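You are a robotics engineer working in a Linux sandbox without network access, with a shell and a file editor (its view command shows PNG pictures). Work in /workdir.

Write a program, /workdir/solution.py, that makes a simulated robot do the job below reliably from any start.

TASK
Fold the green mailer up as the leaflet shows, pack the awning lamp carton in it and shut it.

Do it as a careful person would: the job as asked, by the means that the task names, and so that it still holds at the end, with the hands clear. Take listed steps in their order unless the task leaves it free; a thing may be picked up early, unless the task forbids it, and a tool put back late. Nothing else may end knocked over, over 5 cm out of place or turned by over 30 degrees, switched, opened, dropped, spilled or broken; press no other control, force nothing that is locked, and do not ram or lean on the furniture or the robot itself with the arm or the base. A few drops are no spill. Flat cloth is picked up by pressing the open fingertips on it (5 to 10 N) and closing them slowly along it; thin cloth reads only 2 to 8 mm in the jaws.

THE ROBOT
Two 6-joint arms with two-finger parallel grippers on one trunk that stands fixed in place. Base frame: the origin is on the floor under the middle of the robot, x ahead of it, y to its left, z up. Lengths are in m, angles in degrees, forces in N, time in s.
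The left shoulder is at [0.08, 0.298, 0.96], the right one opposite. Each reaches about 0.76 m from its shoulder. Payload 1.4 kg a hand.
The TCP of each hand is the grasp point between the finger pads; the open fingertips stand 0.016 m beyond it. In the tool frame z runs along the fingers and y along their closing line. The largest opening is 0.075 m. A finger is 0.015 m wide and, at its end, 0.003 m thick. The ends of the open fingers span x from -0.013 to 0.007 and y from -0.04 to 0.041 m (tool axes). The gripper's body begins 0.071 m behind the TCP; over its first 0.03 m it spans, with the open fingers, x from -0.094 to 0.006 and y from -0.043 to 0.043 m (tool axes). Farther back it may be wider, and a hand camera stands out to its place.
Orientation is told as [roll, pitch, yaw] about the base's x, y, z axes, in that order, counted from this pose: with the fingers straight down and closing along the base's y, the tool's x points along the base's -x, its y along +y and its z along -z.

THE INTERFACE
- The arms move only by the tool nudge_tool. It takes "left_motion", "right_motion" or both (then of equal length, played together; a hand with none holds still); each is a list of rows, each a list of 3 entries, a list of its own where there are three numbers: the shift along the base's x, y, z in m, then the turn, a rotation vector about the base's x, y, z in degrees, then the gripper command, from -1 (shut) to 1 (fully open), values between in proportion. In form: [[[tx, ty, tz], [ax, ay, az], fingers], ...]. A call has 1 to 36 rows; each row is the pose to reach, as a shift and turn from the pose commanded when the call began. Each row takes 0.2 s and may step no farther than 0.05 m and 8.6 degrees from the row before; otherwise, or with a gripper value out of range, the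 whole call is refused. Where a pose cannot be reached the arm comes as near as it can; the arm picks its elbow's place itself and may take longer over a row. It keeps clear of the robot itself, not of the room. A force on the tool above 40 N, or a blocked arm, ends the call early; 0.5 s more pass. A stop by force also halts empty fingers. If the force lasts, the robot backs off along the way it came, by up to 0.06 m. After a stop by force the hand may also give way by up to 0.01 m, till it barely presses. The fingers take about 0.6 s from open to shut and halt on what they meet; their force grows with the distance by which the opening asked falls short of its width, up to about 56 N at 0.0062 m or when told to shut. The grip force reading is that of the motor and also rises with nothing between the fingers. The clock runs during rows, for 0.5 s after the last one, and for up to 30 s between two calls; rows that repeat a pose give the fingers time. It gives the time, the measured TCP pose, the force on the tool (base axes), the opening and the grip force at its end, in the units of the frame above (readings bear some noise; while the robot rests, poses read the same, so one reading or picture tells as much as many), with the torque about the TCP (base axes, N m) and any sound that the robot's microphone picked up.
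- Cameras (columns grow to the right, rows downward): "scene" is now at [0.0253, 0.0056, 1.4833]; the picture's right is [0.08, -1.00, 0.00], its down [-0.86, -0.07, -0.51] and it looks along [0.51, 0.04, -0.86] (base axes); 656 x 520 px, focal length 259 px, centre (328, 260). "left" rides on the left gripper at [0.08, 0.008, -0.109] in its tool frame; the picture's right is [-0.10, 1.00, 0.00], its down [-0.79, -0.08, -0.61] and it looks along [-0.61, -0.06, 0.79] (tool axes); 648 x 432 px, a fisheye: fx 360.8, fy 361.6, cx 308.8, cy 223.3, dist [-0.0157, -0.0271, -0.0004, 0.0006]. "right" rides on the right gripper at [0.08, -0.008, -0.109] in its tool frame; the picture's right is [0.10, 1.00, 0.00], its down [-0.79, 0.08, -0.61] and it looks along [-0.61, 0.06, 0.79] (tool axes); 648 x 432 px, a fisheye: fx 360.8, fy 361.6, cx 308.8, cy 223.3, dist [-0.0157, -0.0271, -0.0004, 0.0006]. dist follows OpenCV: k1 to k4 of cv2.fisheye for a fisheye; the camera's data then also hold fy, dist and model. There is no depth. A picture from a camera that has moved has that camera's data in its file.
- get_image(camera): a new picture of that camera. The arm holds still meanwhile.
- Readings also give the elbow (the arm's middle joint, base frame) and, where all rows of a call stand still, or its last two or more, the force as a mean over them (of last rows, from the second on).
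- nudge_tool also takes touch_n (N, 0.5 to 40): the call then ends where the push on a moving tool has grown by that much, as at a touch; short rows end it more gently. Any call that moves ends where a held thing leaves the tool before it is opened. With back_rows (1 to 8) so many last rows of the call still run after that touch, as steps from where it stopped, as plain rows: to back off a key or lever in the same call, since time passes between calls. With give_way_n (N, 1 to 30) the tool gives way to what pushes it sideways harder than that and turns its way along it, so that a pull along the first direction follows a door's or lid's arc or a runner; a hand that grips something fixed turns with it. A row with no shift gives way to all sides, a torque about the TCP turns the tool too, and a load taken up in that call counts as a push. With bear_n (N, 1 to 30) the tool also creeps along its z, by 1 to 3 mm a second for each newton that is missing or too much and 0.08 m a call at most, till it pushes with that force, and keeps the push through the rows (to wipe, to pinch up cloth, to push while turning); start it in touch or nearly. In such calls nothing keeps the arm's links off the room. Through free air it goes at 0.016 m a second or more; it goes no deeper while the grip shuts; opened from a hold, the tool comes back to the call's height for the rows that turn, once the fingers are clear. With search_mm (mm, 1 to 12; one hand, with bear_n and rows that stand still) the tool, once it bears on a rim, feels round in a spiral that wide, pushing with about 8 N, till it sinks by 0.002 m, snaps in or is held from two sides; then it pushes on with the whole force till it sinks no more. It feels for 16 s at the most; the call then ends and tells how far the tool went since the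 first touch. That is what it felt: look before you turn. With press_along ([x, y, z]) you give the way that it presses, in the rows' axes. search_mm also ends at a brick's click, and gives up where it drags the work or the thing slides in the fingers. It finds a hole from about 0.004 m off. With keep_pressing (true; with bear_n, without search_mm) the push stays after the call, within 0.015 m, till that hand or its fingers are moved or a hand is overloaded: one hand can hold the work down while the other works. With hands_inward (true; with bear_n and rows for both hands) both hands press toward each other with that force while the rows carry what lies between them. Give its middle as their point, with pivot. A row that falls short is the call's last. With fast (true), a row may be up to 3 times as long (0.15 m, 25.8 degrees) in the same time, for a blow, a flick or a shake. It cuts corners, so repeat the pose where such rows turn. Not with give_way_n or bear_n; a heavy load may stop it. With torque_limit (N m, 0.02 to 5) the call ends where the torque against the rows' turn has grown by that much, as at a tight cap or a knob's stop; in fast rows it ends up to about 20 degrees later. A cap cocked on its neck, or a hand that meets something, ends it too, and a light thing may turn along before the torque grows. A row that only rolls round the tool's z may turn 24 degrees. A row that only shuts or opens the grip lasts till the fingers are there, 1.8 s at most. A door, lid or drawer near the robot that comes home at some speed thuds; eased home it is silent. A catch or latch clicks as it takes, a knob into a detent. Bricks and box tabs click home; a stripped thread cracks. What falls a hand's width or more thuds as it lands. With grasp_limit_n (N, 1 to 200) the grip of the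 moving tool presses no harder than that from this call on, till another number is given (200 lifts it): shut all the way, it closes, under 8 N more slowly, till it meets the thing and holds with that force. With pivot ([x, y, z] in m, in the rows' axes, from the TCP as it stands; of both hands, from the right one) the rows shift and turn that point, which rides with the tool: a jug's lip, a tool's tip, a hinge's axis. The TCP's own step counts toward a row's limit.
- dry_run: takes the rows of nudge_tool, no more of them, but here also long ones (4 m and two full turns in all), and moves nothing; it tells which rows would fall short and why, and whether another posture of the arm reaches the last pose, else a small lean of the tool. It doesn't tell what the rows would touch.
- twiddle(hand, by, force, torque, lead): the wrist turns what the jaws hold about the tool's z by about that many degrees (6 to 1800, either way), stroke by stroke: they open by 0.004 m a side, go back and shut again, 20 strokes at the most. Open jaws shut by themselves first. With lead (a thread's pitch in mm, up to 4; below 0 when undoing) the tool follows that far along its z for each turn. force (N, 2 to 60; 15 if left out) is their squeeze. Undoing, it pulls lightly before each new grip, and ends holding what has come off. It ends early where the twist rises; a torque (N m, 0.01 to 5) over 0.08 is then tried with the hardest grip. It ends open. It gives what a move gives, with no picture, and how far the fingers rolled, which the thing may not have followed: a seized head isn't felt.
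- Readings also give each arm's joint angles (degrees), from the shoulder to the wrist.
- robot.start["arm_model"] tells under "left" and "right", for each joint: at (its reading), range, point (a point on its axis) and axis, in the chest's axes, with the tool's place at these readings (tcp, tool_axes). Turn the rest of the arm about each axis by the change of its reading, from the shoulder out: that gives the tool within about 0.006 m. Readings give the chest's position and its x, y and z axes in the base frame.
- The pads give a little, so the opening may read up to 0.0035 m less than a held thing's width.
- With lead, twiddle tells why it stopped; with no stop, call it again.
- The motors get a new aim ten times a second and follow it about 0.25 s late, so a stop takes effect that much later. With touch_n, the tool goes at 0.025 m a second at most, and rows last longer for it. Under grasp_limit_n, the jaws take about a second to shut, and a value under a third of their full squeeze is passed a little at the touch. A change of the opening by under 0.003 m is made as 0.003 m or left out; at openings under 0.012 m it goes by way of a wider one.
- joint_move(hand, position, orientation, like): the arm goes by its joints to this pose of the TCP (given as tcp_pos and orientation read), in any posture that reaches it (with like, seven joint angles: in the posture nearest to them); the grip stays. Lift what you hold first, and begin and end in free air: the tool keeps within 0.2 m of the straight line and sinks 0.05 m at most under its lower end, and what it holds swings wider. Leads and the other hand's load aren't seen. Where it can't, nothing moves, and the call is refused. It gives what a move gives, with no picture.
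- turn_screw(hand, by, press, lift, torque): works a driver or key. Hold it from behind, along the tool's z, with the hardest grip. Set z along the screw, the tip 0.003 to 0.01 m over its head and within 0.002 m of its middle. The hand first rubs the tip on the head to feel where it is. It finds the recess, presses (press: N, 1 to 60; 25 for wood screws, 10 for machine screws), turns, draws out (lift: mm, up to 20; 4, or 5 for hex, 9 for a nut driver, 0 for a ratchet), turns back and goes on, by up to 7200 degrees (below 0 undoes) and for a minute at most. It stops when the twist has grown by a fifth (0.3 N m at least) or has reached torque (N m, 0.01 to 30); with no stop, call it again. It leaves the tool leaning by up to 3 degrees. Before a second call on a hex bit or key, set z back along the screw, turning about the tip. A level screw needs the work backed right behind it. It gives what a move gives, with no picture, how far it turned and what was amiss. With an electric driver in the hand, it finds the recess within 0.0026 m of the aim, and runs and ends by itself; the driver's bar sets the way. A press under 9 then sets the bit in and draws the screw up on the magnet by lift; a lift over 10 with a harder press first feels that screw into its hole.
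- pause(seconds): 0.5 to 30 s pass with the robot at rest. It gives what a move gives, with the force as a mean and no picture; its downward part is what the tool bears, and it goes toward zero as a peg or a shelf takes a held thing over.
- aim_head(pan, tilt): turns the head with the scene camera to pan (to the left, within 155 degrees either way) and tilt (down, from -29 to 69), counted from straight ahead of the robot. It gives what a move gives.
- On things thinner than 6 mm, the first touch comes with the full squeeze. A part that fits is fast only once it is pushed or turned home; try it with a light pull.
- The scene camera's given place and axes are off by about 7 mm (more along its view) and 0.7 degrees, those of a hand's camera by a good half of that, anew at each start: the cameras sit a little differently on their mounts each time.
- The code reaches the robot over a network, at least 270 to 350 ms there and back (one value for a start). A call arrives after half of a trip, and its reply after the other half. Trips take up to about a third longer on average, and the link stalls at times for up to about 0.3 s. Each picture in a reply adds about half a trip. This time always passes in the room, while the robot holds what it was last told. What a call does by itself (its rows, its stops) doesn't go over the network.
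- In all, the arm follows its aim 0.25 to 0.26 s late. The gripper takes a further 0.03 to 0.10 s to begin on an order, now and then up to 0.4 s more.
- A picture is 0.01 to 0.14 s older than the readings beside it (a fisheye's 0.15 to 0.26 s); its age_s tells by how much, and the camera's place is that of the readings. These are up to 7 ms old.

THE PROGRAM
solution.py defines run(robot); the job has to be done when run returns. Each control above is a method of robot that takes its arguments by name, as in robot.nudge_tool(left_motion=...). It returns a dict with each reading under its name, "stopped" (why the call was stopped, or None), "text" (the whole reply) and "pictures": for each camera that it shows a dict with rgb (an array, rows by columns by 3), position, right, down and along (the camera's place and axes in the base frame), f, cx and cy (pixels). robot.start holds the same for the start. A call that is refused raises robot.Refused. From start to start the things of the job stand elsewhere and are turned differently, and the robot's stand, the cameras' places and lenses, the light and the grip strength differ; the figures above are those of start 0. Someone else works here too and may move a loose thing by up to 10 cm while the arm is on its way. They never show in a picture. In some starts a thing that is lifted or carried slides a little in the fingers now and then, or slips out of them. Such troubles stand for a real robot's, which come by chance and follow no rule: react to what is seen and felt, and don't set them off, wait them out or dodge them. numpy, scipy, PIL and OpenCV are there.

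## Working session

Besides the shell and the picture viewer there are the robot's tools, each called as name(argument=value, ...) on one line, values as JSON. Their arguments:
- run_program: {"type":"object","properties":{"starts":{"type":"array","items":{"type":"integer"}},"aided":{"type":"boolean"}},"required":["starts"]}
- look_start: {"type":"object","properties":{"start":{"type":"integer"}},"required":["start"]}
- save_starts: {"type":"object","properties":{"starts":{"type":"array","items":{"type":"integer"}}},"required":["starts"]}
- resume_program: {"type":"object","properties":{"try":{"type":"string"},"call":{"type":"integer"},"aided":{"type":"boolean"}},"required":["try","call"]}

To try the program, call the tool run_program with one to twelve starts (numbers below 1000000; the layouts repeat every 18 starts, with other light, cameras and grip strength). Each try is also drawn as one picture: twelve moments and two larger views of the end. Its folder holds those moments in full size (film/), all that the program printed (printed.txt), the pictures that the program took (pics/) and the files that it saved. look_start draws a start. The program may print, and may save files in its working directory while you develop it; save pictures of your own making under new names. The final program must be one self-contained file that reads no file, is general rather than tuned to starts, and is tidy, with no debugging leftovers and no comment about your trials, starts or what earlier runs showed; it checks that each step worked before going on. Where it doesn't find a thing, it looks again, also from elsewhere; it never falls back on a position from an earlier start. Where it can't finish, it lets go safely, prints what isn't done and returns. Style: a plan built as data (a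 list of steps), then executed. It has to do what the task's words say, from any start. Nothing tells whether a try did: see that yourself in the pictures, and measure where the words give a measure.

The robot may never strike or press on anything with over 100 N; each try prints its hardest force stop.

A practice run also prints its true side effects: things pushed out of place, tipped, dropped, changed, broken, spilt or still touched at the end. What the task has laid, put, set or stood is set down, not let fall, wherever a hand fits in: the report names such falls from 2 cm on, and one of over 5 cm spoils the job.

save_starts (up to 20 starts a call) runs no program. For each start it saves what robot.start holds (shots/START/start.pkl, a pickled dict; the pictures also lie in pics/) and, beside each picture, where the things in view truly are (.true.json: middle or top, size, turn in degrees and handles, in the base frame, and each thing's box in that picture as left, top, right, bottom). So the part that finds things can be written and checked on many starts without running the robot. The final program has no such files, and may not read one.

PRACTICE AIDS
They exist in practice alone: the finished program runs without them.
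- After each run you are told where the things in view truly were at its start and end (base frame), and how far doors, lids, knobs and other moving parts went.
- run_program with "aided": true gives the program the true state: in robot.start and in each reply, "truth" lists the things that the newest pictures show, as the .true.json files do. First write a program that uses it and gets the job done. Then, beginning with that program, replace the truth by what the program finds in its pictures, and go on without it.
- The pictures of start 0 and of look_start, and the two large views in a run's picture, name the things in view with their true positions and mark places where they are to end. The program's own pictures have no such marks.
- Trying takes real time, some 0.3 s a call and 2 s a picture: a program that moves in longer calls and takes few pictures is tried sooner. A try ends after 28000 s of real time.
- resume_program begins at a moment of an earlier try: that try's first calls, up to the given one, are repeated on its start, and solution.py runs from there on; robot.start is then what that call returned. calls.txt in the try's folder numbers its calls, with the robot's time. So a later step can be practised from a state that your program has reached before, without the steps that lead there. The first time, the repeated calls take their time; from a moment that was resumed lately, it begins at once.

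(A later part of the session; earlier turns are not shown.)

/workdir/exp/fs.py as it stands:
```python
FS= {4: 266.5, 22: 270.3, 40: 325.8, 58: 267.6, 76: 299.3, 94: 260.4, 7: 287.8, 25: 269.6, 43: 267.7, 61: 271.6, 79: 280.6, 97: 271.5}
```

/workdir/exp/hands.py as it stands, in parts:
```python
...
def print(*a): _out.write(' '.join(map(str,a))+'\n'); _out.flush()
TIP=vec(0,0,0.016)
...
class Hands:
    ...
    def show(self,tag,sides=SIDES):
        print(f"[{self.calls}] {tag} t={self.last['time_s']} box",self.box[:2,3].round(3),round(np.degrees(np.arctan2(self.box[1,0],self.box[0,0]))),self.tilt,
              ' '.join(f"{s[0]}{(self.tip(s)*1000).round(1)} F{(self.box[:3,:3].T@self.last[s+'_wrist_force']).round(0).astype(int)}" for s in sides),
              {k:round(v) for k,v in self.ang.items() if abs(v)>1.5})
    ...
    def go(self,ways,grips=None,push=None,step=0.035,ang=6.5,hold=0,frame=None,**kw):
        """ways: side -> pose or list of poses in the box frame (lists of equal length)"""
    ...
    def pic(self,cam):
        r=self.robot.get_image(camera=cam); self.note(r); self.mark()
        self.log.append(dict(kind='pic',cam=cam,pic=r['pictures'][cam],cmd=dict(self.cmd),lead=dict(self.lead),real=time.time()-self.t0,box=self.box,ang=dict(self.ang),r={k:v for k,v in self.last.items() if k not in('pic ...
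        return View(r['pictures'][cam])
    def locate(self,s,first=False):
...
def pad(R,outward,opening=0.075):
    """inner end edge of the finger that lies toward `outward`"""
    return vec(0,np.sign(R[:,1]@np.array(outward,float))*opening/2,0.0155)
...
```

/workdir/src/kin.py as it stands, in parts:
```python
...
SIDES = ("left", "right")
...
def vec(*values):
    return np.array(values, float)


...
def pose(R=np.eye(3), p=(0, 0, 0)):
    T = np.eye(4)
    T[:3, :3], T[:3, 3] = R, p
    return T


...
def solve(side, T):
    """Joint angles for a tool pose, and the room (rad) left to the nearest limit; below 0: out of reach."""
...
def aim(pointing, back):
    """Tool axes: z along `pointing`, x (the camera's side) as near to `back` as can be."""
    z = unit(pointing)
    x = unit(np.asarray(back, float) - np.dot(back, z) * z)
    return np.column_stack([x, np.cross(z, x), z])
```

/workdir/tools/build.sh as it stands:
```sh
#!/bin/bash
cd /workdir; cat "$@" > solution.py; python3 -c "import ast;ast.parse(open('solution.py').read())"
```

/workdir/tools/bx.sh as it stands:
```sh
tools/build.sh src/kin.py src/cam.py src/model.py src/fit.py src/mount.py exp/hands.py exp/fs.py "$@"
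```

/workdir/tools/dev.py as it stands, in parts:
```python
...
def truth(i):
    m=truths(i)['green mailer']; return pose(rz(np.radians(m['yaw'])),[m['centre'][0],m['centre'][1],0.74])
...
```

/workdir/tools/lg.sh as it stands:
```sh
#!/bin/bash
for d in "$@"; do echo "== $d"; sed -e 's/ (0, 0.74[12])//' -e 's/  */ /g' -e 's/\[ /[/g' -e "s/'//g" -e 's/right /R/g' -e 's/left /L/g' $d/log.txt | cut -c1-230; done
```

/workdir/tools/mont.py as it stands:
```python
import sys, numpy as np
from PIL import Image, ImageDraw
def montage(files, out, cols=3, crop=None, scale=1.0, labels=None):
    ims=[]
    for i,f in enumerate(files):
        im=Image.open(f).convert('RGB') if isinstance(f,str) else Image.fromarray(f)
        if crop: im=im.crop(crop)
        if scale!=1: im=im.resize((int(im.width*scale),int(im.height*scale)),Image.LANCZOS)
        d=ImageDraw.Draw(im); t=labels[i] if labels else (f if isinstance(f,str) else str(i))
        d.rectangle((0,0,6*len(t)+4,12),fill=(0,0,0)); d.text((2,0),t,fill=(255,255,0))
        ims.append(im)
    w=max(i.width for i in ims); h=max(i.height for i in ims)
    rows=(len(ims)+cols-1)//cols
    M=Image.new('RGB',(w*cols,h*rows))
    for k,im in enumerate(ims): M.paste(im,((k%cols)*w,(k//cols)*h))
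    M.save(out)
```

run_program(starts=[7,4,22,25], aided=true)

```text
start 7: the program ran to its end; ended at 67 s after 28 calls; force stops 0; side effects: spare mailer is still touched; spare mailer back is still touched; picture: runs/012_start7/film.png
truly, at the start (base frame, m): green mailer middle [0.347, 0.2, 0.741], turned -88.0 degrees; awning lamp carton middle [0.774, -0.127, 0.756], turned -43.0 degrees; green mailer inside top [0.351, 0.2, 0.743], turned -88.0 degrees; green mailer front wall middle [0.249, 0.196, 0.741], turned to 0.0 degrees (shut 90.0, open 0.0); green mailer right inner wall middle [0.356, -0.009, 0.741], turned to 0.0 degrees (shut 90.0, open 0.0); green mailer right front ear middle [0.256, 0.061, 0.741], turned to -0.0 degrees (shut 90.0, open 0.0); green mailer right wall top middle [0.355, 0.025, 0.741], turned to 0.0 degrees (shut 90.0, open 0.0); green mailer left outer wall middle [0.341, 0.34, 0.741], turned to 0.0 degrees (shut 90.0, open 0.0); green mailer left front ear middle [0.245, 0.33, 0.741], turned to -0.0 degrees (shut 90.0, open 0.0); green mailer back wall middle [0.445, 0.204, 0.741], turned to -0.0 degrees (shut 90.0, open 0.0); green mailer right outer wall middle [0.353, 0.06, 0.741], turned to 0.0 degrees (shut 90.0, open 0.0); green mailer left wall top middle [0.34, 0.375, 0.741], turned to 0.0 degrees (shut 90.0, open 0.0); green mailer left back ear middle [0.438, 0.339, 0.741], turned to 0.0 degrees (shut 90.0, open 0.0); green mailer left inner wall middle [0.338, 0.409, 0.741], turned to 0.0 degrees (shut 90.0, open 0.0); green mailer right back ear middle [0.449, 0.069, 0.741], turned to 0.0 degrees (shut 90.0, open 0.0); green mailer lid middle [0.541, 0.208, 0.741], turned to -0.0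 degrees (shut 90.0, open 0.0)
truly, at the end (base frame, m): green mailer middle [0.347, 0.2, 0.742], turned -88.0 degrees; awning lamp carton middle [0.774, -0.127, 0.756], turned -43.0 degrees; green mailer inside top [0.351, 0.2, 0.743], turned -88.0 degrees; green mailer back wall middle [0.445, 0.204, 0.741], turned to -0.0 degrees (shut 90.0, open 0.0); green mailer left back ear middle [0.438, 0.335, 0.755], turned to 27.2 degrees (shut 90.0, open 0.0); green mailer right back ear middle [0.45, 0.069, 0.742], turned to 0.0 degrees (shut 90.0, open 0.0); green mailer lid middle [0.541, 0.208, 0.741], turned to 0.0 degrees (shut 90.0, open 0.0); green mailer left outer wall middle [0.341, 0.34, 0.742], turned to -0.0 degrees (shut 90.0, open 0.0); green mailer left lid wing middle [0.538, 0.329, 0.742], turned to 0.0 degrees (shut 90.0, open 0.0); green mailer right outer wall middle [0.353, 0.06, 0.742], turned to 0.0 degrees (shut 90.0, open 0.0); green mailer left wall top middle [0.34, 0.375, 0.742], turned to -0.0 degrees (shut 90.0, open 0.0); green mailer right lid wing middle [0.548, 0.088, 0.742], turned to 0.0 degrees (shut 90.0, open 0.0); green mailer right wall top middle [0.355, 0.025, 0.742], turned to -0.0 degrees (shut 90.0, open 0.0); green mailer left inner wall middle [0.338, 0.409, 0.742], turned to 0.0 degrees (shut 90.0, open 0.0); green mailer front wall middle [0.249, 0.196, 0.742], turned to -0.0 degrees (shut 90.0, open 0.0); green mailer right inner wall middle [0.356, -0.009, 0.742], turned to -0.0 degrees (shut 90.0, open 0.0)
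truly, parts that move: green mailer front wall turns from 90 (shut) to 0 (open) degrees: 0 at the start, 0 to 0 on the way, -0 at the end; green mailer right inner wall turns from 90 (shut) to 0 (open) degrees: 0 at the start, 0 to 0 on the way, -0 at the end; green mailer right front ear turns from 90 (shut) to 0 (open) degrees: -0 at the start, -0 to -0 on the way, -0 at the end; green mailer right wall top turns from 90 (shut) to 0 (open) degrees: 0 at the start, 0 to 0 on the way, -0 at the end; green mailer left outer wall turns from 90 (shut) to 0 (open) degrees: 0 at the start, 0 to 0 on the way, -0 at the end; green mailer left front ear turns from 90 (shut) to 0 (open) degrees: -0 at the start, -0 to -0 on the way, -0 at the end; green mailer back wall turns from 90 (shut) to 0 (open) degrees: -0 at the start, -0 to -0 on the way, -0 at the end; green mailer right outer wall turns from 90 (shut) to 0 (open) degrees: 0 at the start, 0 to 0 on the way, 0 at the end

start 4: the program ran to its end; ended at 35 s after 22 calls; force stops 0; side effects: spare mailer is still touched; spare mailer right back ear is still touched; picture: runs/012_start4/film.png
truly, at the start (base frame, m): green mailer middle [0.422, 0.079, 0.741], turned -110.0 degrees; awning lamp carton middle [0.738, -0.245, 0.756], turned -81.0 degrees; green mailer inside top [0.426, 0.078, 0.743], turned -110.0 degrees; green mailer front wall middle [0.33, 0.112, 0.741], turned to 0.0 degrees (shut 90.0, open 0.0); green mailer left front ear middle [0.376, 0.239, 0.741], turned to -0.0 degrees (shut 90.0, open 0.0); green mailer right front ear middle [0.286, -0.016, 0.741], turned to -0.0 degrees (shut 90.0, open 0.0); green mailer left outer wall middle [0.469, 0.211, 0.741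], turned to 0.0 degrees (shut 90.0, open 0.0); green mailer right outer wall middle [0.376, -0.053, 0.741], turned to 0.0 degrees (shut 90.0, open 0.0); green mailer left wall top middle [0.481, 0.244, 0.741], turned to 0.0 degrees (shut 90.0, open 0.0); green mailer back wall middle [0.515, 0.046, 0.741], turned to -0.0 degrees (shut 90.0, open 0.0); green mailer right wall top middle [0.364, -0.086, 0.741], turned to 0.0 degrees (shut 90.0, open 0.0); green mailer left inner wall middle [0.492, 0.276, 0.741], turned to 0.0 degrees (shut 90.0, open 0.0); green mailer left back ear middle [0.559, 0.174, 0.741], turned to 0.0 degrees (shut 90.0, open 0.0); green mailer right inner wall middle [0.352, -0.118, 0.741], turned to 0.0 degrees (shut 90.0, open 0.0); green mailer right back ear middle [0.468, -0.08, 0.741], turned to 0.0 degrees (shut 90.0, open 0.0); green mailer lid middle [0.606, 0.014, 0.741], turned to -0.0 degrees (shut 90.0, open 0.0)
truly, at the end (base frame, m): green mailer middle [0.448, 0.072, 0.742], turned -114.0 degrees; awning lamp carton middle [0.738, -0.245, 0.756], turned -81.0 degrees; green mailer inside top [0.452, 0.07, 0.743], turned -114.0 degrees; green mailer right back ear middle [0.481, -0.091, 0.741], turned to 0.0 degrees (shut 90.0, open 0.0); green mailer right outer wall middle [0.391, -0.056, 0.742], turned to 0.0 degrees (shut 90.0, open 0.0); green mailer back wall middle [0.538, 0.031, 0.741], turned to -0.0 degrees (shut 90.0, open 0.0); green mailer right wall top middle [0.376, -0.087, 0.742], turned to -0.0 degrees (shut 90.0, open 0.0); green mailer left outer wall middle [0.506, 0.199, 0.742], turned to -0.0 degrees (shut 90.0, open 0.0); green mailer front wall middle [0.359, 0.112, 0.742], turned to 0.7 degrees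 (shut 90.0, open 0.0); green mailer right inner wall middle [0.362, -0.119, 0.742], turned to -0.0 degrees (shut 90.0, open 0.0); green mailer left back ear middle [0.592, 0.155, 0.742], turned to 0.0 degrees (shut 90.0, open 0.0); green mailer left wall top middle [0.521, 0.231, 0.742], turned to 0.0 degrees (shut 90.0, open 0.0); green mailer right lid wing middle [0.577, -0.119, 0.742], turned to 0.0 degrees (shut 90.0, open 0.0); green mailer left front ear middle [0.416, 0.235, 0.742], turned to 0.0 degrees (shut 90.0, open 0.0); green mailer right front ear middle [0.305, -0.011, 0.742], turned to 0.0 degrees (shut 90.0, open 0.0); green mailer lid middle [0.626, -0.009, 0.741], turned to 0.0 degrees (shut 90.0, open 0.0)
truly, parts that move: green mailer front wall turns from 90 (shut) to 0 (open) degrees: 0 at the start, 0 to 0.7 on the way, 0.7 at the end; green mailer left front ear turns from 90 (shut) to 0 (open) degrees: -0 at the start, -0 to -0 on the way, 0 at the end; green mailer right front ear turns from 90 (shut) to 0 (open) degrees: -0 at the start, -0 to -0 on the way, 0 at the end; green mailer left outer wall turns from 90 (shut) to 0 (open) degrees: 0 at the start, 0 to 0 on the way, -0 at the end; green mailer right outer wall turns from 90 (shut) to 0 (open) degrees: 0 at the start, 0 to 0 on the way, 0 at the end; green mailer left wall top turns from 90 (shut) to 0 (open) degrees: 0 at the start, 0 to 0 on the way, 0 at the end; green mailer back wall turns from 90 (shut) to 0 (open) degrees: -0 at the start, -0 to -0 on the way, -0 at the end; green mailer right wall top turns from 90 (shut) to 0 (open) degrees: 0 at the start, 0 to 0 on the way, -0 at the end

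start 22: the program ran to its end; ended at 39 s after 22 calls; force stops 1, the hardest at 40 N; side effects: none; picture: runs/012_start22/film.png
truly, at the start (base frame, m): green mailer middle [0.422, 0.079, 0.741], turned -110.0 degrees; awning lamp carton middle [0.738, -0.245, 0.756], turned -81.0 degrees; green mailer inside top [0.426, 0.078, 0.743], turned -110.0 degrees; green mailer front wall middle [0.33, 0.112, 0.741], turned to 0.0 degrees (shut 90.0, open 0.0); green mailer left front ear middle [0.376, 0.239, 0.741], turned to -0.0 degrees (shut 90.0, open 0.0); green mailer right front ear middle [0.286, -0.016, 0.741], turned to -0.0 degrees (shut 90.0, open 0.0); green mailer left outer wall middle [0.469, 0.211, 0.741], turned to 0.0 degrees (shut 90.0, open 0.0); green mailer left wall top middle [0.481, 0.244, 0.741], turned to 0.0 degrees (shut 90.0, open 0.0); green mailer right outer wall middle [0.376, -0.053, 0.741], turned to 0.0 degrees (shut 90.0, open 0.0); green mailer left inner wall middle [0.492, 0.276, 0.741], turned to 0.0 degrees (shut 90.0, open 0.0); green mailer back wall middle [0.515, 0.046, 0.741], turned to -0.0 degrees (shut 90.0, open 0.0); green mailer right wall top middle [0.364, -0.086, 0.741], turned to 0.0 degrees (shut 90.0, open 0.0); green mailer left back ear middle [0.559, 0.174, 0.741], turned to 0.0 degrees (shut 90.0, open 0.0); green mailer right inner wall middle [0.352, -0.118, 0.741], turned to 0.0 degrees (shut 90.0, open 0.0); green mailer right back ear middle [0.468, -0.08, 0.741], turned to 0.0 degrees (shut 90.0, open 0.0); green mailer lid middle [0.606, 0.014, 0.741], turned to -0.0 degrees (shut 90.0, open 0.0)
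truly, at the end (base frame, m): green mailer middle [0.447, 0.069, 0.742], turned -114.0 degrees; awning lamp carton middle [0.738, -0.245, 0.756], turned -81.0 degrees; green mailer inside top [0.451, 0.067, 0.743], turned -114.0 degrees; green mailer right outer wall middle [0.39, -0.059, 0.742], turned to 0.0 degrees (shut 90.0, open 0.0); green mailer right back ear middle [0.48, -0.094, 0.742], turned to 0.0 degrees (shut 90.0, open 0.0); green mailer front wall middle [0.358, 0.109, 0.742], turned to 0.7 degrees (shut 90.0, open 0.0); green mailer back wall middle [0.537, 0.029, 0.742], turned to -0.0 degrees (shut 90.0, open 0.0); green mailer right wall top middle [0.376, -0.091, 0.742], turned to 0.0 degrees (shut 90.0, open 0.0); green mailer left front ear middle [0.414, 0.231, 0.742], turned to 0.0 degrees (shut 90.0, open 0.0); green mailer right inner wall middle [0.362, -0.122, 0.742], turned to -0.0 degrees (shut 90.0, open 0.0); green mailer left outer wall middle [0.505, 0.197, 0.742], turned to 0.0 degrees (shut 90.0, open 0.0); green mailer right front ear middle [0.304, -0.015, 0.742], turned to 0.0 degrees (shut 90.0, open 0.0); green mailer right lid wing middle [0.577, -0.121, 0.742], turned to 0.0 degrees (shut 90.0, open 0.0); green mailer left wall top middle [0.519, 0.228, 0.742], turned to -0.0 degrees (shut 90.0, open 0.0); green mailer lid middle [0.625, -0.011, 0.741], turned to 0.0 degrees (shut 90.0, open 0.0); green mailer left inner wall middle [0.533, 0.26, 0.742], turned to -0.0 degrees (shut 90.0, open 0.0)
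truly, parts that move: green mailer front wall turns from 90 (shut) to 0 (open) degrees: 0 at the start, 0 to 2.8 on the way, 0.7 at the end; green mailer left front ear turns from 90 (shut) to 0 (open) degrees: -0 at the start, -0 to -0 on the way, 0 at the end; green mailer right front ear turns from 90 (shut) to 0 (open) degrees: -0 at the start, -0 to -0 on the way, 0 at the end; green mailer left outer wall turns from 90 (shut) to 0 (open) degrees: 0 at the start, 0 to 0 on the way, 0 at the end; green mailer left wall top turns from 90 (shut) to 0 (open) degrees: 0 at the start, 0 to 0 on the way, -0 at the end; green mailer right outer wall turns from 90 (shut) to 0 (open) degrees: 0 at the start, 0 to 0 on the way, 0 at the end; green mailer left inner wall turns from 90 (shut) to 0 (open) degrees: 0 at the start, 0 to 0 on the way, -0 at the end; green mailer back wall turns from 90 (shut) to 0 (open) degrees: -0 at the start, -0 to -0 on the way, -0 at the end

start 25: the program ran to its end; ended at 33 s after 19 calls; force stops 0; side effects: spare mailer back is still touched; spare mailer lid is still touched; picture: runs/012_start25/film.png
truly, at the start (base frame, m): green mailer middle [0.347, 0.2, 0.741], turned -88.0 degrees; awning lamp carton middle [0.774, -0.127, 0.756], turned -43.0 degrees; green mailer inside top [0.351, 0.2, 0.743], turned -88.0 degrees; green mailer front wall middle [0.249, 0.196, 0.741], turned to 0.0 degrees (shut 90.0, open 0.0); green mailer left outer wall middle [0.341, 0.34, 0.741], turned to 0.0 degrees (shut 90.0, open 0.0); green mailer left front ear middle [0.245, 0.33, 0.741], turned to -0.0 degrees (shut 90.0, open 0.0); green mailer back wall middle [0.445, 0.204, 0.741], turned to -0.0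 degrees (shut 90.0, open 0.0); green mailer left wall top middle [0.34, 0.375, 0.741], turned to 0.0 degrees (shut 90.0, open 0.0); green mailer left back ear middle [0.438, 0.339, 0.741], turned to 0.0 degrees (shut 90.0, open 0.0); green mailer left inner wall middle [0.338, 0.409, 0.741], turned to 0.0 degrees (shut 90.0, open 0.0); green mailer right outer wall middle [0.353, 0.06, 0.741], turned to 0.0 degrees (shut 90.0, open 0.0); green mailer right front ear middle [0.256, 0.061, 0.741], turned to -0.0 degrees (shut 90.0, open 0.0); green mailer right back ear middle [0.449, 0.069, 0.741], turned to 0.0 degrees (shut 90.0, open 0.0); green mailer right wall top middle [0.355, 0.025, 0.741], turned to 0.0 degrees (shut 90.0, open 0.0); green mailer lid middle [0.541, 0.208, 0.741], turned to -0.0 degrees (shut 90.0, open 0.0); green mailer left lid wing middle [0.538, 0.329, 0.741], turned to 0.0 degrees (shut 90.0, open 0.0)
truly, at the end (base frame, m): green mailer middle [0.347, 0.2, 0.742], turned -88.0 degrees; awning lamp carton middle [0.774, -0.127, 0.756], turned -43.0 degrees; green mailer inside top [0.351, 0.2, 0.743], turned -88.0 degrees; green mailer back wall middle [0.445, 0.204, 0.741], turned to -0.0 degrees (shut 90.0, open 0.0); green mailer left lid wing middle [0.538, 0.329, 0.742], turned to 0.6 degrees (shut 90.0, open 0.0); green mailer lid middle [0.541, 0.208, 0.741], turned to 0.0 degrees (shut 90.0, open 0.0); green mailer right lid wing middle [0.548, 0.088, 0.742], turned to 0.1 degrees (shut 90.0, open 0.0); green mailer right back ear middle [0.45, 0.069, 0.742], turned to 0.0 degrees (shut 90.0, open 0.0); green mailer left back ear middle [0.438, 0.339, 0.742], turned to 0.0 degrees (shut 90.0, open 0.0); green mailer tuck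 flap middle [0.634, 0.212, 0.741], turned to 0.0 degrees (shut 90.0, open 0.0); green mailer right outer wall middle [0.353, 0.06, 0.741], turned to 0.0 degrees (shut 90.0, open 0.0); green mailer right wall top middle [0.355, 0.025, 0.741], turned to -0.0 degrees (shut 90.0, open 0.0); green mailer right inner wall middle [0.356, -0.009, 0.741], turned to -0.0 degrees (shut 90.0, open 0.0); green mailer left outer wall middle [0.341, 0.34, 0.742], turned to -0.0 degrees (shut 90.0, open 0.0); green mailer left wall top middle [0.34, 0.375, 0.742], turned to -0.0 degrees (shut 90.0, open 0.0); green mailer left inner wall middle [0.338, 0.409, 0.742], turned to -0.0 degrees (shut 90.0, open 0.0)
truly, parts that move: green mailer front wall turns from 90 (shut) to 0 (open) degrees: 0 at the start, 0 to 0 on the way, 0 at the end; green mailer left outer wall turns from 90 (shut) to 0 (open) degrees: 0 at the start, 0 to 0 on the way, -0 at the end; green mailer left front ear turns from 90 (shut) to 0 (open) degrees: -0 at the start, -0 to -0 on the way, -0 at the end; green mailer back wall turns from 90 (shut) to 0 (open) degrees: -0 at the start, -0 to -0 on the way, -0 at the end; green mailer left wall top turns from 90 (shut) to 0 (open) degrees: 0 at the start, 0 to 0 on the way, -0 at the end; green mailer left back ear turns from 90 (shut) to 0 (open) degrees: 0 at the start, 0 to 0 on the way, 0 at the end; green mailer left inner wall turns from 90 (shut) to 0 (open) degrees: 0 at the start, 0 to 0 on the way, -0 at the end; green mailer right outer wall turns from 90 (shut) to 0 (open) degrees: 0 at the start, 0 to 0 on the way, 0 at the end
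```

```bash
cd /workdir; tools/lg.sh runs/012_start7 | cut -c1-170; tools/lg.sh runs/012_start4 runs/012_start22 runs/012_start25 | cut -c1-190 | grep -v "^locate" | awk 'NR<=9 || /==/ || /phi|in t|low|TEXT/'
```

```text
== runs/012_start7
variant 7
locate L155 0.41 [-1.8 0.7 -1.2 1.4 -1.9 4.2] tip moved [3. 3.3 0.7]
locate R202 0.34 [0.7 0.6 -0.7 0.2 3.6 -2.5] tip moved [2.8 5. -2. ]
locate L119 0.64 [-2. 0.7 -1.3 1.6 -2.1 3.8] tip moved [0.9 -0.3 0.3]
[6] low t=8.3 box [0.347 0.2 ] -88 l[-175.9 94. 21. ] F[0 1 2] r[20. 80.8 1.7] F[2 -3 15] {}
[9] in t=7 F=7 D=0 t=12.9 box [0.347 0.2 ] -88 l[-164.1 91.6 0.1] F[-6 2 5] {}
[10] phi 35 t=14.9 box [0.347 0.2 ] -88 l[-154.5 90.9 31.7] F[-7 0 0] {Lback ear: 28}
[11] off t=16.9 box [0.347 0.2 ] -88 l[-187.8 91.4 10.9] F[2 -6 1] {Lback ear: 9}
[12] under t=19.1 box [0.347 0.2 ] -88 l[-166.5 94.1 2.6] F[-6 4 2] {Lback ear: 9}
[13] push 105 t=22.0 box [0.347 0.2 ] -88 l[-95.4 91.5 44.2] F[-2 6 0] {Lback ear: 100}
[14] rel 40 t=23.9 box [0.347 0.2 ] -88 l[-145.2 93.1 34.3] F[2 -5 1] {Lback ear: 50}
[15] push 105 t=25.8 box [0.347 0.2 ] -88 l[-94.4 89.8 45.1] F[-3 5 -1] {Lback ear: 102}
[16] rel 40 t=27.7 box [0.347 0.2 ] -88 l[-143.4 92.8 32. ] F[1 -6 1] {Lback ear: 53}
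[17] push 105 t=29.6 box [0.347 0.2 ] -88 l[-94.4 90.4 42.6] F[-3 6 -1] {Lback ear: 102}
[18] rel 40 t=31.4 box [0.347 0.2 ] -88 l[-146.4 96.2 35.3] F[3 -3 1] {Lback ear: 55}
[19] push 105 t=33.3 box [0.347 0.2 ] -88 l[-96.3 89.9 43.4] F[-3 6 -1] {Lback ear: 100}
[21] rel after hold 40 t=51.1 box [0.347 0.2 ] -88 l[-145.9 94.8 33.9] F[1 -5 1] {Lback ear: 58}
[22] inside t=53.5 box [0.347 0.2 ] -88 l[-97.5 90.2 45.2] F[0 1 0] {Lback ear: 58}
[23] unfold 50 t=55.5 box [0.347 0.2 ] -88 l[-134.3 92.4 37.9] F[2 -7 0] {Lback ear: 45}
[24] rel 100 t=57.4 box [0.347 0.2 ] -88 l[-96.8 87.7 39.1] F[-2 6 -1] {Lback ear: 46}
[25] unfold 25 t=59.3 box [0.347 0.2 ] -88 l[-145.8 93.2 24.1] F[2 -5 1] {Lback ear: 24}
[26] rel 100 t=61.4 box [0.347 0.2 ] -88 l[-96. 89.5 39.3] F[-1 7 -2] {Lback ear: 43}
[27] unfold 8 t=64.3 box [0.347 0.2 ] -88 l[-148.6 94.8 11.4] F[2 -3 2] {Lback ear: 9}
[28] rel 100 t=67.2 box [0.347 0.2 ] -88 l[-96.8 89.7 37. ] F[-1 7 -2] {Lback ear: 27}
real 298.78910851478577
== runs/012_start4
variant 4
[6] low t=9.1 box [0.425 0.081] -109 l[-62.6 -141.6 20.1] F[-1 1 2] r[84.9 50. 4.9] F[6 -6 18] {}
[9] in t=7 F=7 D=0 t=13.3 box [0.428 0.081] -110 l[-59.2 -128.1 1.5] F[-1 -10 2] {}
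[10] phi 20 t=14.9 box [0.434 0.08 ] -111 l[-51.7 -73.7 39.9] F[0 0 -1] {}
[11] phi 40 t=16.6 box [0.434 0.08 ] -111 l[-53.6 -60.7 54.2] F[0 -3 -1] {}
[12] off t=18.6 box [0.434 0.08 ] -111 l[-64.6 -162.1 4.3] F[-1 2 1] {}
[13] under t=20.8 box [0.434 0.08 ] -111 l[-64.6 -148. 2.1] F[2 -12 20] {}
[14] push 95 t=23.7 box [0.434 0.08 ] -111 l[-59.2 -60.6 51.5] F[0 -4 1] {}
TEXT [Lhand out of reach, approached as far as the arm can: row 1 (row 1: the arm would meet the other arm; short by 0.004 m and 0.0 degrees)]
== runs/012_start22
[6] low t=9.7 box [0.423 0.08 ] -109 l[-64.2 -141.7 20.3] F[0 0 3] r[82.9 51.6 4.7] F[7 -6 18] {}
[9] in t=5 F=10 D=0 t=14.1 box [0.432 0.077] -111 l[-59.7 -127.4 4.2] F[-3 -11 0] {front: 3}
[10] phi 20 t=15.7 box [0.44 0.075] -113 l[-51.7 -52.8 44. ] F[1 0 -3] {}
TEXT [Lhand out of reach, approached as far as the arm can: row 4 (row 4: the arm would meet the other arm; short by 0.006 m and 0.0 degrees)]
[11] phi 40 t=17.4 box [0.44 0.075] -113 l[-54.2 -40.2 58.6] F[0 -4 0] {}
TEXT [stopped in row 6 (Lhand): the force on the tool passed its limit at 40 N (the readings are from after the stop); the commanded pose is now the measured one]
TEXT [Lhand out of reach, approached as far as the arm can: row 2 (row 2: the arm would meet the other arm; short by 0.006 m and 1.0 degrees)]
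== runs/012_start25
[6] low t=9.6 box [0.347 0.2 ] -88 l[-160. 211.8 24.3] F[0 0 2] r[40.1 146.8 1.7] F[4 -6 15] {}
[9] in t=7 F=7 D=0 t=13.8 box [0.347 0.2 ] -88 l[-149.1 208.7 3.3] F[-7 0 7] {}
[10] phi 35 t=15.8 box [0.347 0.2 ] -88 l[-142.3 209.2 17.6] F[-9 1 -4] {Lwing: 13}
```

```bash
cd /workdir
cat > exp/e8.py <<'E'
up=vec(0,0,1)
def leaning(out,back,t):
    """t>0: the wrist leans to the outside (fingers point inward)"""
    a=np.radians(t); return aim(-np.sin(a)*out-np.cos(a)*up,back)
def trick(H,s,hinge,out,L,back,squeeze,press,tilts,first=True):
    hinge=vec(*hinge); out=vec(*out)
    def T(r,z,t,w=0.075):
        R=leaning(out,back,t); H.at[s]=pad(R,-out,w); return pose(R,hinge+out*r+up*z-R@H.at[s])
    r0=L+0.005-0.075
    H.go({s:T(r0,0.07,3)},{s:1}); H.locate(s,first)
    H.go({s:T(r0,0.02,3)},step=0.02); H.locate(s); H.show('low',[s])
    H.go({s:[T(r0,0.008,3),T(r0,0.003,3)]},step=0.005)
    H.go({s:T(r0,0.003,3)},push={s:(0,0,-press)},hold=2); H.show('pressed',[s])
    H.go({s:T(r0,0.003,3,0.071)},{s:-1},hold=4,grasp_limit_n=squeeze); w=H.last[s+'_opening']; H.show(f'shut {w} {H.last[s+"_gripper_force"]}',[s])
    at=3
    for t in tilts:
        H.go({s:[T(r0,0.003+0.0025*np.sin(np.radians(max(0,-a))),a,w) for a in np.linspace(at,-t,int(np.ceil((t+at)/5))+1)[1:]]}); w=H.last[s+'_opening']; H.show(f'tilt {t} w={w}',[s]); at=-t
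    H.go({s:T(r0,0.006,at,w)},{s:1},hold=2,push={s:(0,0,-3)}); H.show('open',[s])
    H.go({s:[T(r0,0.04,at),T(r0,0.07,0)]},push={s:(0,0,0)}); H.show('up',[s])
def twist(H,s,hinge,out,back,angles,r=0.025,t0=30):
    hinge=vec(*hinge); out=vec(*out); H.at[s]=TIP
    def T(phi,r=r,shift=0):
        a=np.radians(phi); R=leaning(out,back,90-phi); return pose(R,hinge+(out*np.cos(a)+up*np.sin(a))*r+out*shift+up*0.0015-R@TIP)
    at=90-t0
    H.go({s:T(at,0.08,0.006)}); H.locate(s)
    H.go({s:[T(at,r,0.006),T(at)]},step=0.015); H.show('astride',[s])
    H.go({s:T(at)},{s:-1},hold=4,grasp_limit_n=15); H.show(f'pinch {H.last[s+"_opening"]}',[s])
    for phi in angles:
        H.go({s:[T(a) for a in np.linspace(at,phi,int(np.ceil(abs(phi-at)/6))+1)[1:]]}); H.show(f'twist {phi} {H.last[s+"_opening"]}',[s]); at=phi
    H.go({s:T(at)},{s:1},hold=2); H.go({s:T(at,0.1)}); H.show('free',[s]); H.pic(s)
def main(H):
    f=H.robot.start['pictures']['scene']['f']; v=min(FS,key=lambda k:abs(FS[k]-f)); print('variant',v)
    s='left'
    if v in (4,22,40):
        P=((-0.04,-0.0665,0),(0,-1,0)); back=(-1,0,0)
        trick(H,s,*P,0.0629,back,*{4:(5,12),22:(8,14),40:(3,10)}[v],(20,40,55)); twist(H,s,*P,back,(90,125,140,150,90))
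    if v==7:
        P=((-0.105,0.093,0),(-1,0,0)); back=(0,-1,0)
        trick(H,s,*P,0.0624,back,4,12,(30,55)); twist(H,s,*P,back,(90,125,85))
    if v==25:
        P=((-0.1782,0,0),(-1,0,0)); back=(0,-1,0)
        trick(H,s,*P,0.061,back,5,12,(30,55)); twist(H,s,*P,back,(90,125,145,90))
E
tools/bx.sh exp/e8.py; for i in 4 7 25; do python3 tools/fake.py $i | tail -8; done
```

```text
NO ROOM left [-30.  96. -76.  35.   8.  84.] -0.6851860672486001
NO ROOM left [-29.  98. -76.  38.   8.  85.] -0.8189892209718732
NO ROOM left [-30.  95. -76.  35.   8.  84.] -0.657834670156539
NO ROOM left [-30.  93. -76.  31.   7.  83.] -0.5703368685255314
NO ROOM left [-30.  91. -76.  27.   7.  82.] -0.5025840966352245
NO ROOM left [-31.  76. -50.   9.   6.  81.] -0.19553509406022312
real 0.8212921619415283
 ['[23] free t=43.9 box [0.422 0.079] -110 (0, 0.741) l[-39.7 -64.  111.2] F[-1 -1  0] {}\n']
variant 7
real 0.7690293788909912
 ['[20] free t=32.1 box [0.347 0.2  ] -88 (0, 0.741) l[-114.3   95.6  110.9] F[-1  1 -1] {}\n']
variant 25
real 0.7766890525817871
 ['[21] free t=34.4 box [0.347 0.2  ] -88 (0, 0.741) l[-178.6    3.2  109.4] F[ 1 -1  0] {}\n']
```

```bash
cd /workdir; cat > tools/t_lean.py <<'E'
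exec(open('/workdir/tools/dev.py').read())
up=vec(0,0,1)
def leaning(out,back,t):
    a=np.radians(t); return aim(-np.sin(a)*out-np.cos(a)*up,back)
for i in (4,7,0,2):
  B=truth(i)
  for s in SIDES:
    for b in (-1,1):
      res=[]
      for u in (-0.08,-0.04,0.04,0.08):
        ok=[t for t in range(-70,70,5) if solve(s,B@pose(leaning(vec(0,-1,0),(b,0,0),t),vec(u,-0.0665,0.02)))[1]>0.05]
        res.append((min(ok),max(ok)) if ok else None)
      print(i,s,b,res)
E
python3 tools/t_lean.py
```

```text
4 left -1 [(-30, 55), (-30, 55), (-30, 65), (-25, 65)]
4 left 1 [(-30, 55), (-35, 55), (-30, 55), (-30, 60)]
4 right -1 [None, None, None, None]
4 right 1 [None, None, (-15, 65), (-35, 65)]
7 left -1 [(-55, 30), (-55, 40), (-50, 65), (-45, 65)]
7 left 1 [(-55, 25), (-55, 25), (-55, -5), (-50, -25)]
7 right -1 [None, None, None, None]
7 right 1 [None, None, (15, 65), (-5, 65)]
0 left -1 [(-45, 35), (-45, 45), (-45, 60), (-40, 65)]
0 left 1 [(-45, 35), (-50, 35), (-45, 40), (-45, 10)]
0 right -1 [None, None, None, None]
0 right 1 [None, None, (60, 65), (30, 65)]
2 left -1 [(-60, 65), (-55, 65), (-50, 65), (-45, 65)]
2 left 1 [(-60, -10), (-60, -30), (-55, -50), (-55, -55)]
2 right -1 [None, None, None, None]
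2 right 1 [(30, 65), (10, 65), (-15, 65), (-25, 65)]
```

```bash
cd /workdir; python3 - <<'E'
s=open('exp/e8.py').read()
s=s[:s.index('def main')]+'''def main(H):
    f=H.robot.start['pictures']['scene']['f']; v=min(FS,key=lambda k:abs(FS[k]-f))
    if H.box[1,3]>0.22: v=0 if H.box[1,3]>0.25 else 3
    print('variant',v)
    s='left'
    if v in (0,3,7):
        P=((-0.03,-0.0665,0),(0,-1,0)); back=(-1,0,0)
        trick(H,s,*P,0.0629,back,*{0:(5,12),7:(8,14),3:(3,10)}[v],(20,44)); twist(H,s,*P,back,(90,120,143 if v==7 else 132,90),t0=30 if v!=7 else 22)
    if v==43:
        P=((-0.105,0.093,0),(-1,0,0)); back=(0,-1,0)
        trick(H,s,*P,0.0624,back,4,12,(30,55)); twist(H,s,*P,back,(90,125,85))
    if v==25:
        P=((-0.1782,0,0),(-1,0,0)); back=(0,-1,0)
        trick(H,s,*P,0.061,back,5,12,(30,55)); twist(H,s,*P,back,(90,125,145,90))
'''
open('exp/e8.py','w').write(s)
E
tools/bx.sh exp/e8.py; for i in 0 3 7 25 43; do python3 tools/fake.py $i | tail -5 | cut -c1-150; done
```

```text
variant 0
real 0.7533624172210693
 ['[21] free t=33.6 box [0.394 0.272] -82 (0, 0.741) l[-30.  -63.5 109.6] F[0 0 0] {}\n']
variant 3
real 0.7358355522155762
 ['[21] free t=34.1 box [0.388 0.231] -101 (0, 0.741) l[-30.9 -63.6 109.7] F[0 0 0] {}\n']
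variant 7
NO ROOM left [-16.  66. -14.  -0.  14.  79.] -0.032765117020905184
real 0.6939871311187744
 ['[21] free t=34.1 box [0.347 0.2  ] -88 (0, 0.741) l[-29.4 -63.4 109.1] F[-1  1 -1] {}\n']
variant 25
real 0.778616189956665
 ['[21] free t=34.4 box [0.347 0.2  ] -88 (0, 0.741) l[-178.6    3.2  109.4] F[ 1 -1  0] {}\n']
variant 43
real 0.7098588943481445
 ['[20] free t=32.1 box [0.347 0.2  ] -88 (0, 0.741) l[-114.3   95.6  110.9] F[0 0 0] {}\n']
```

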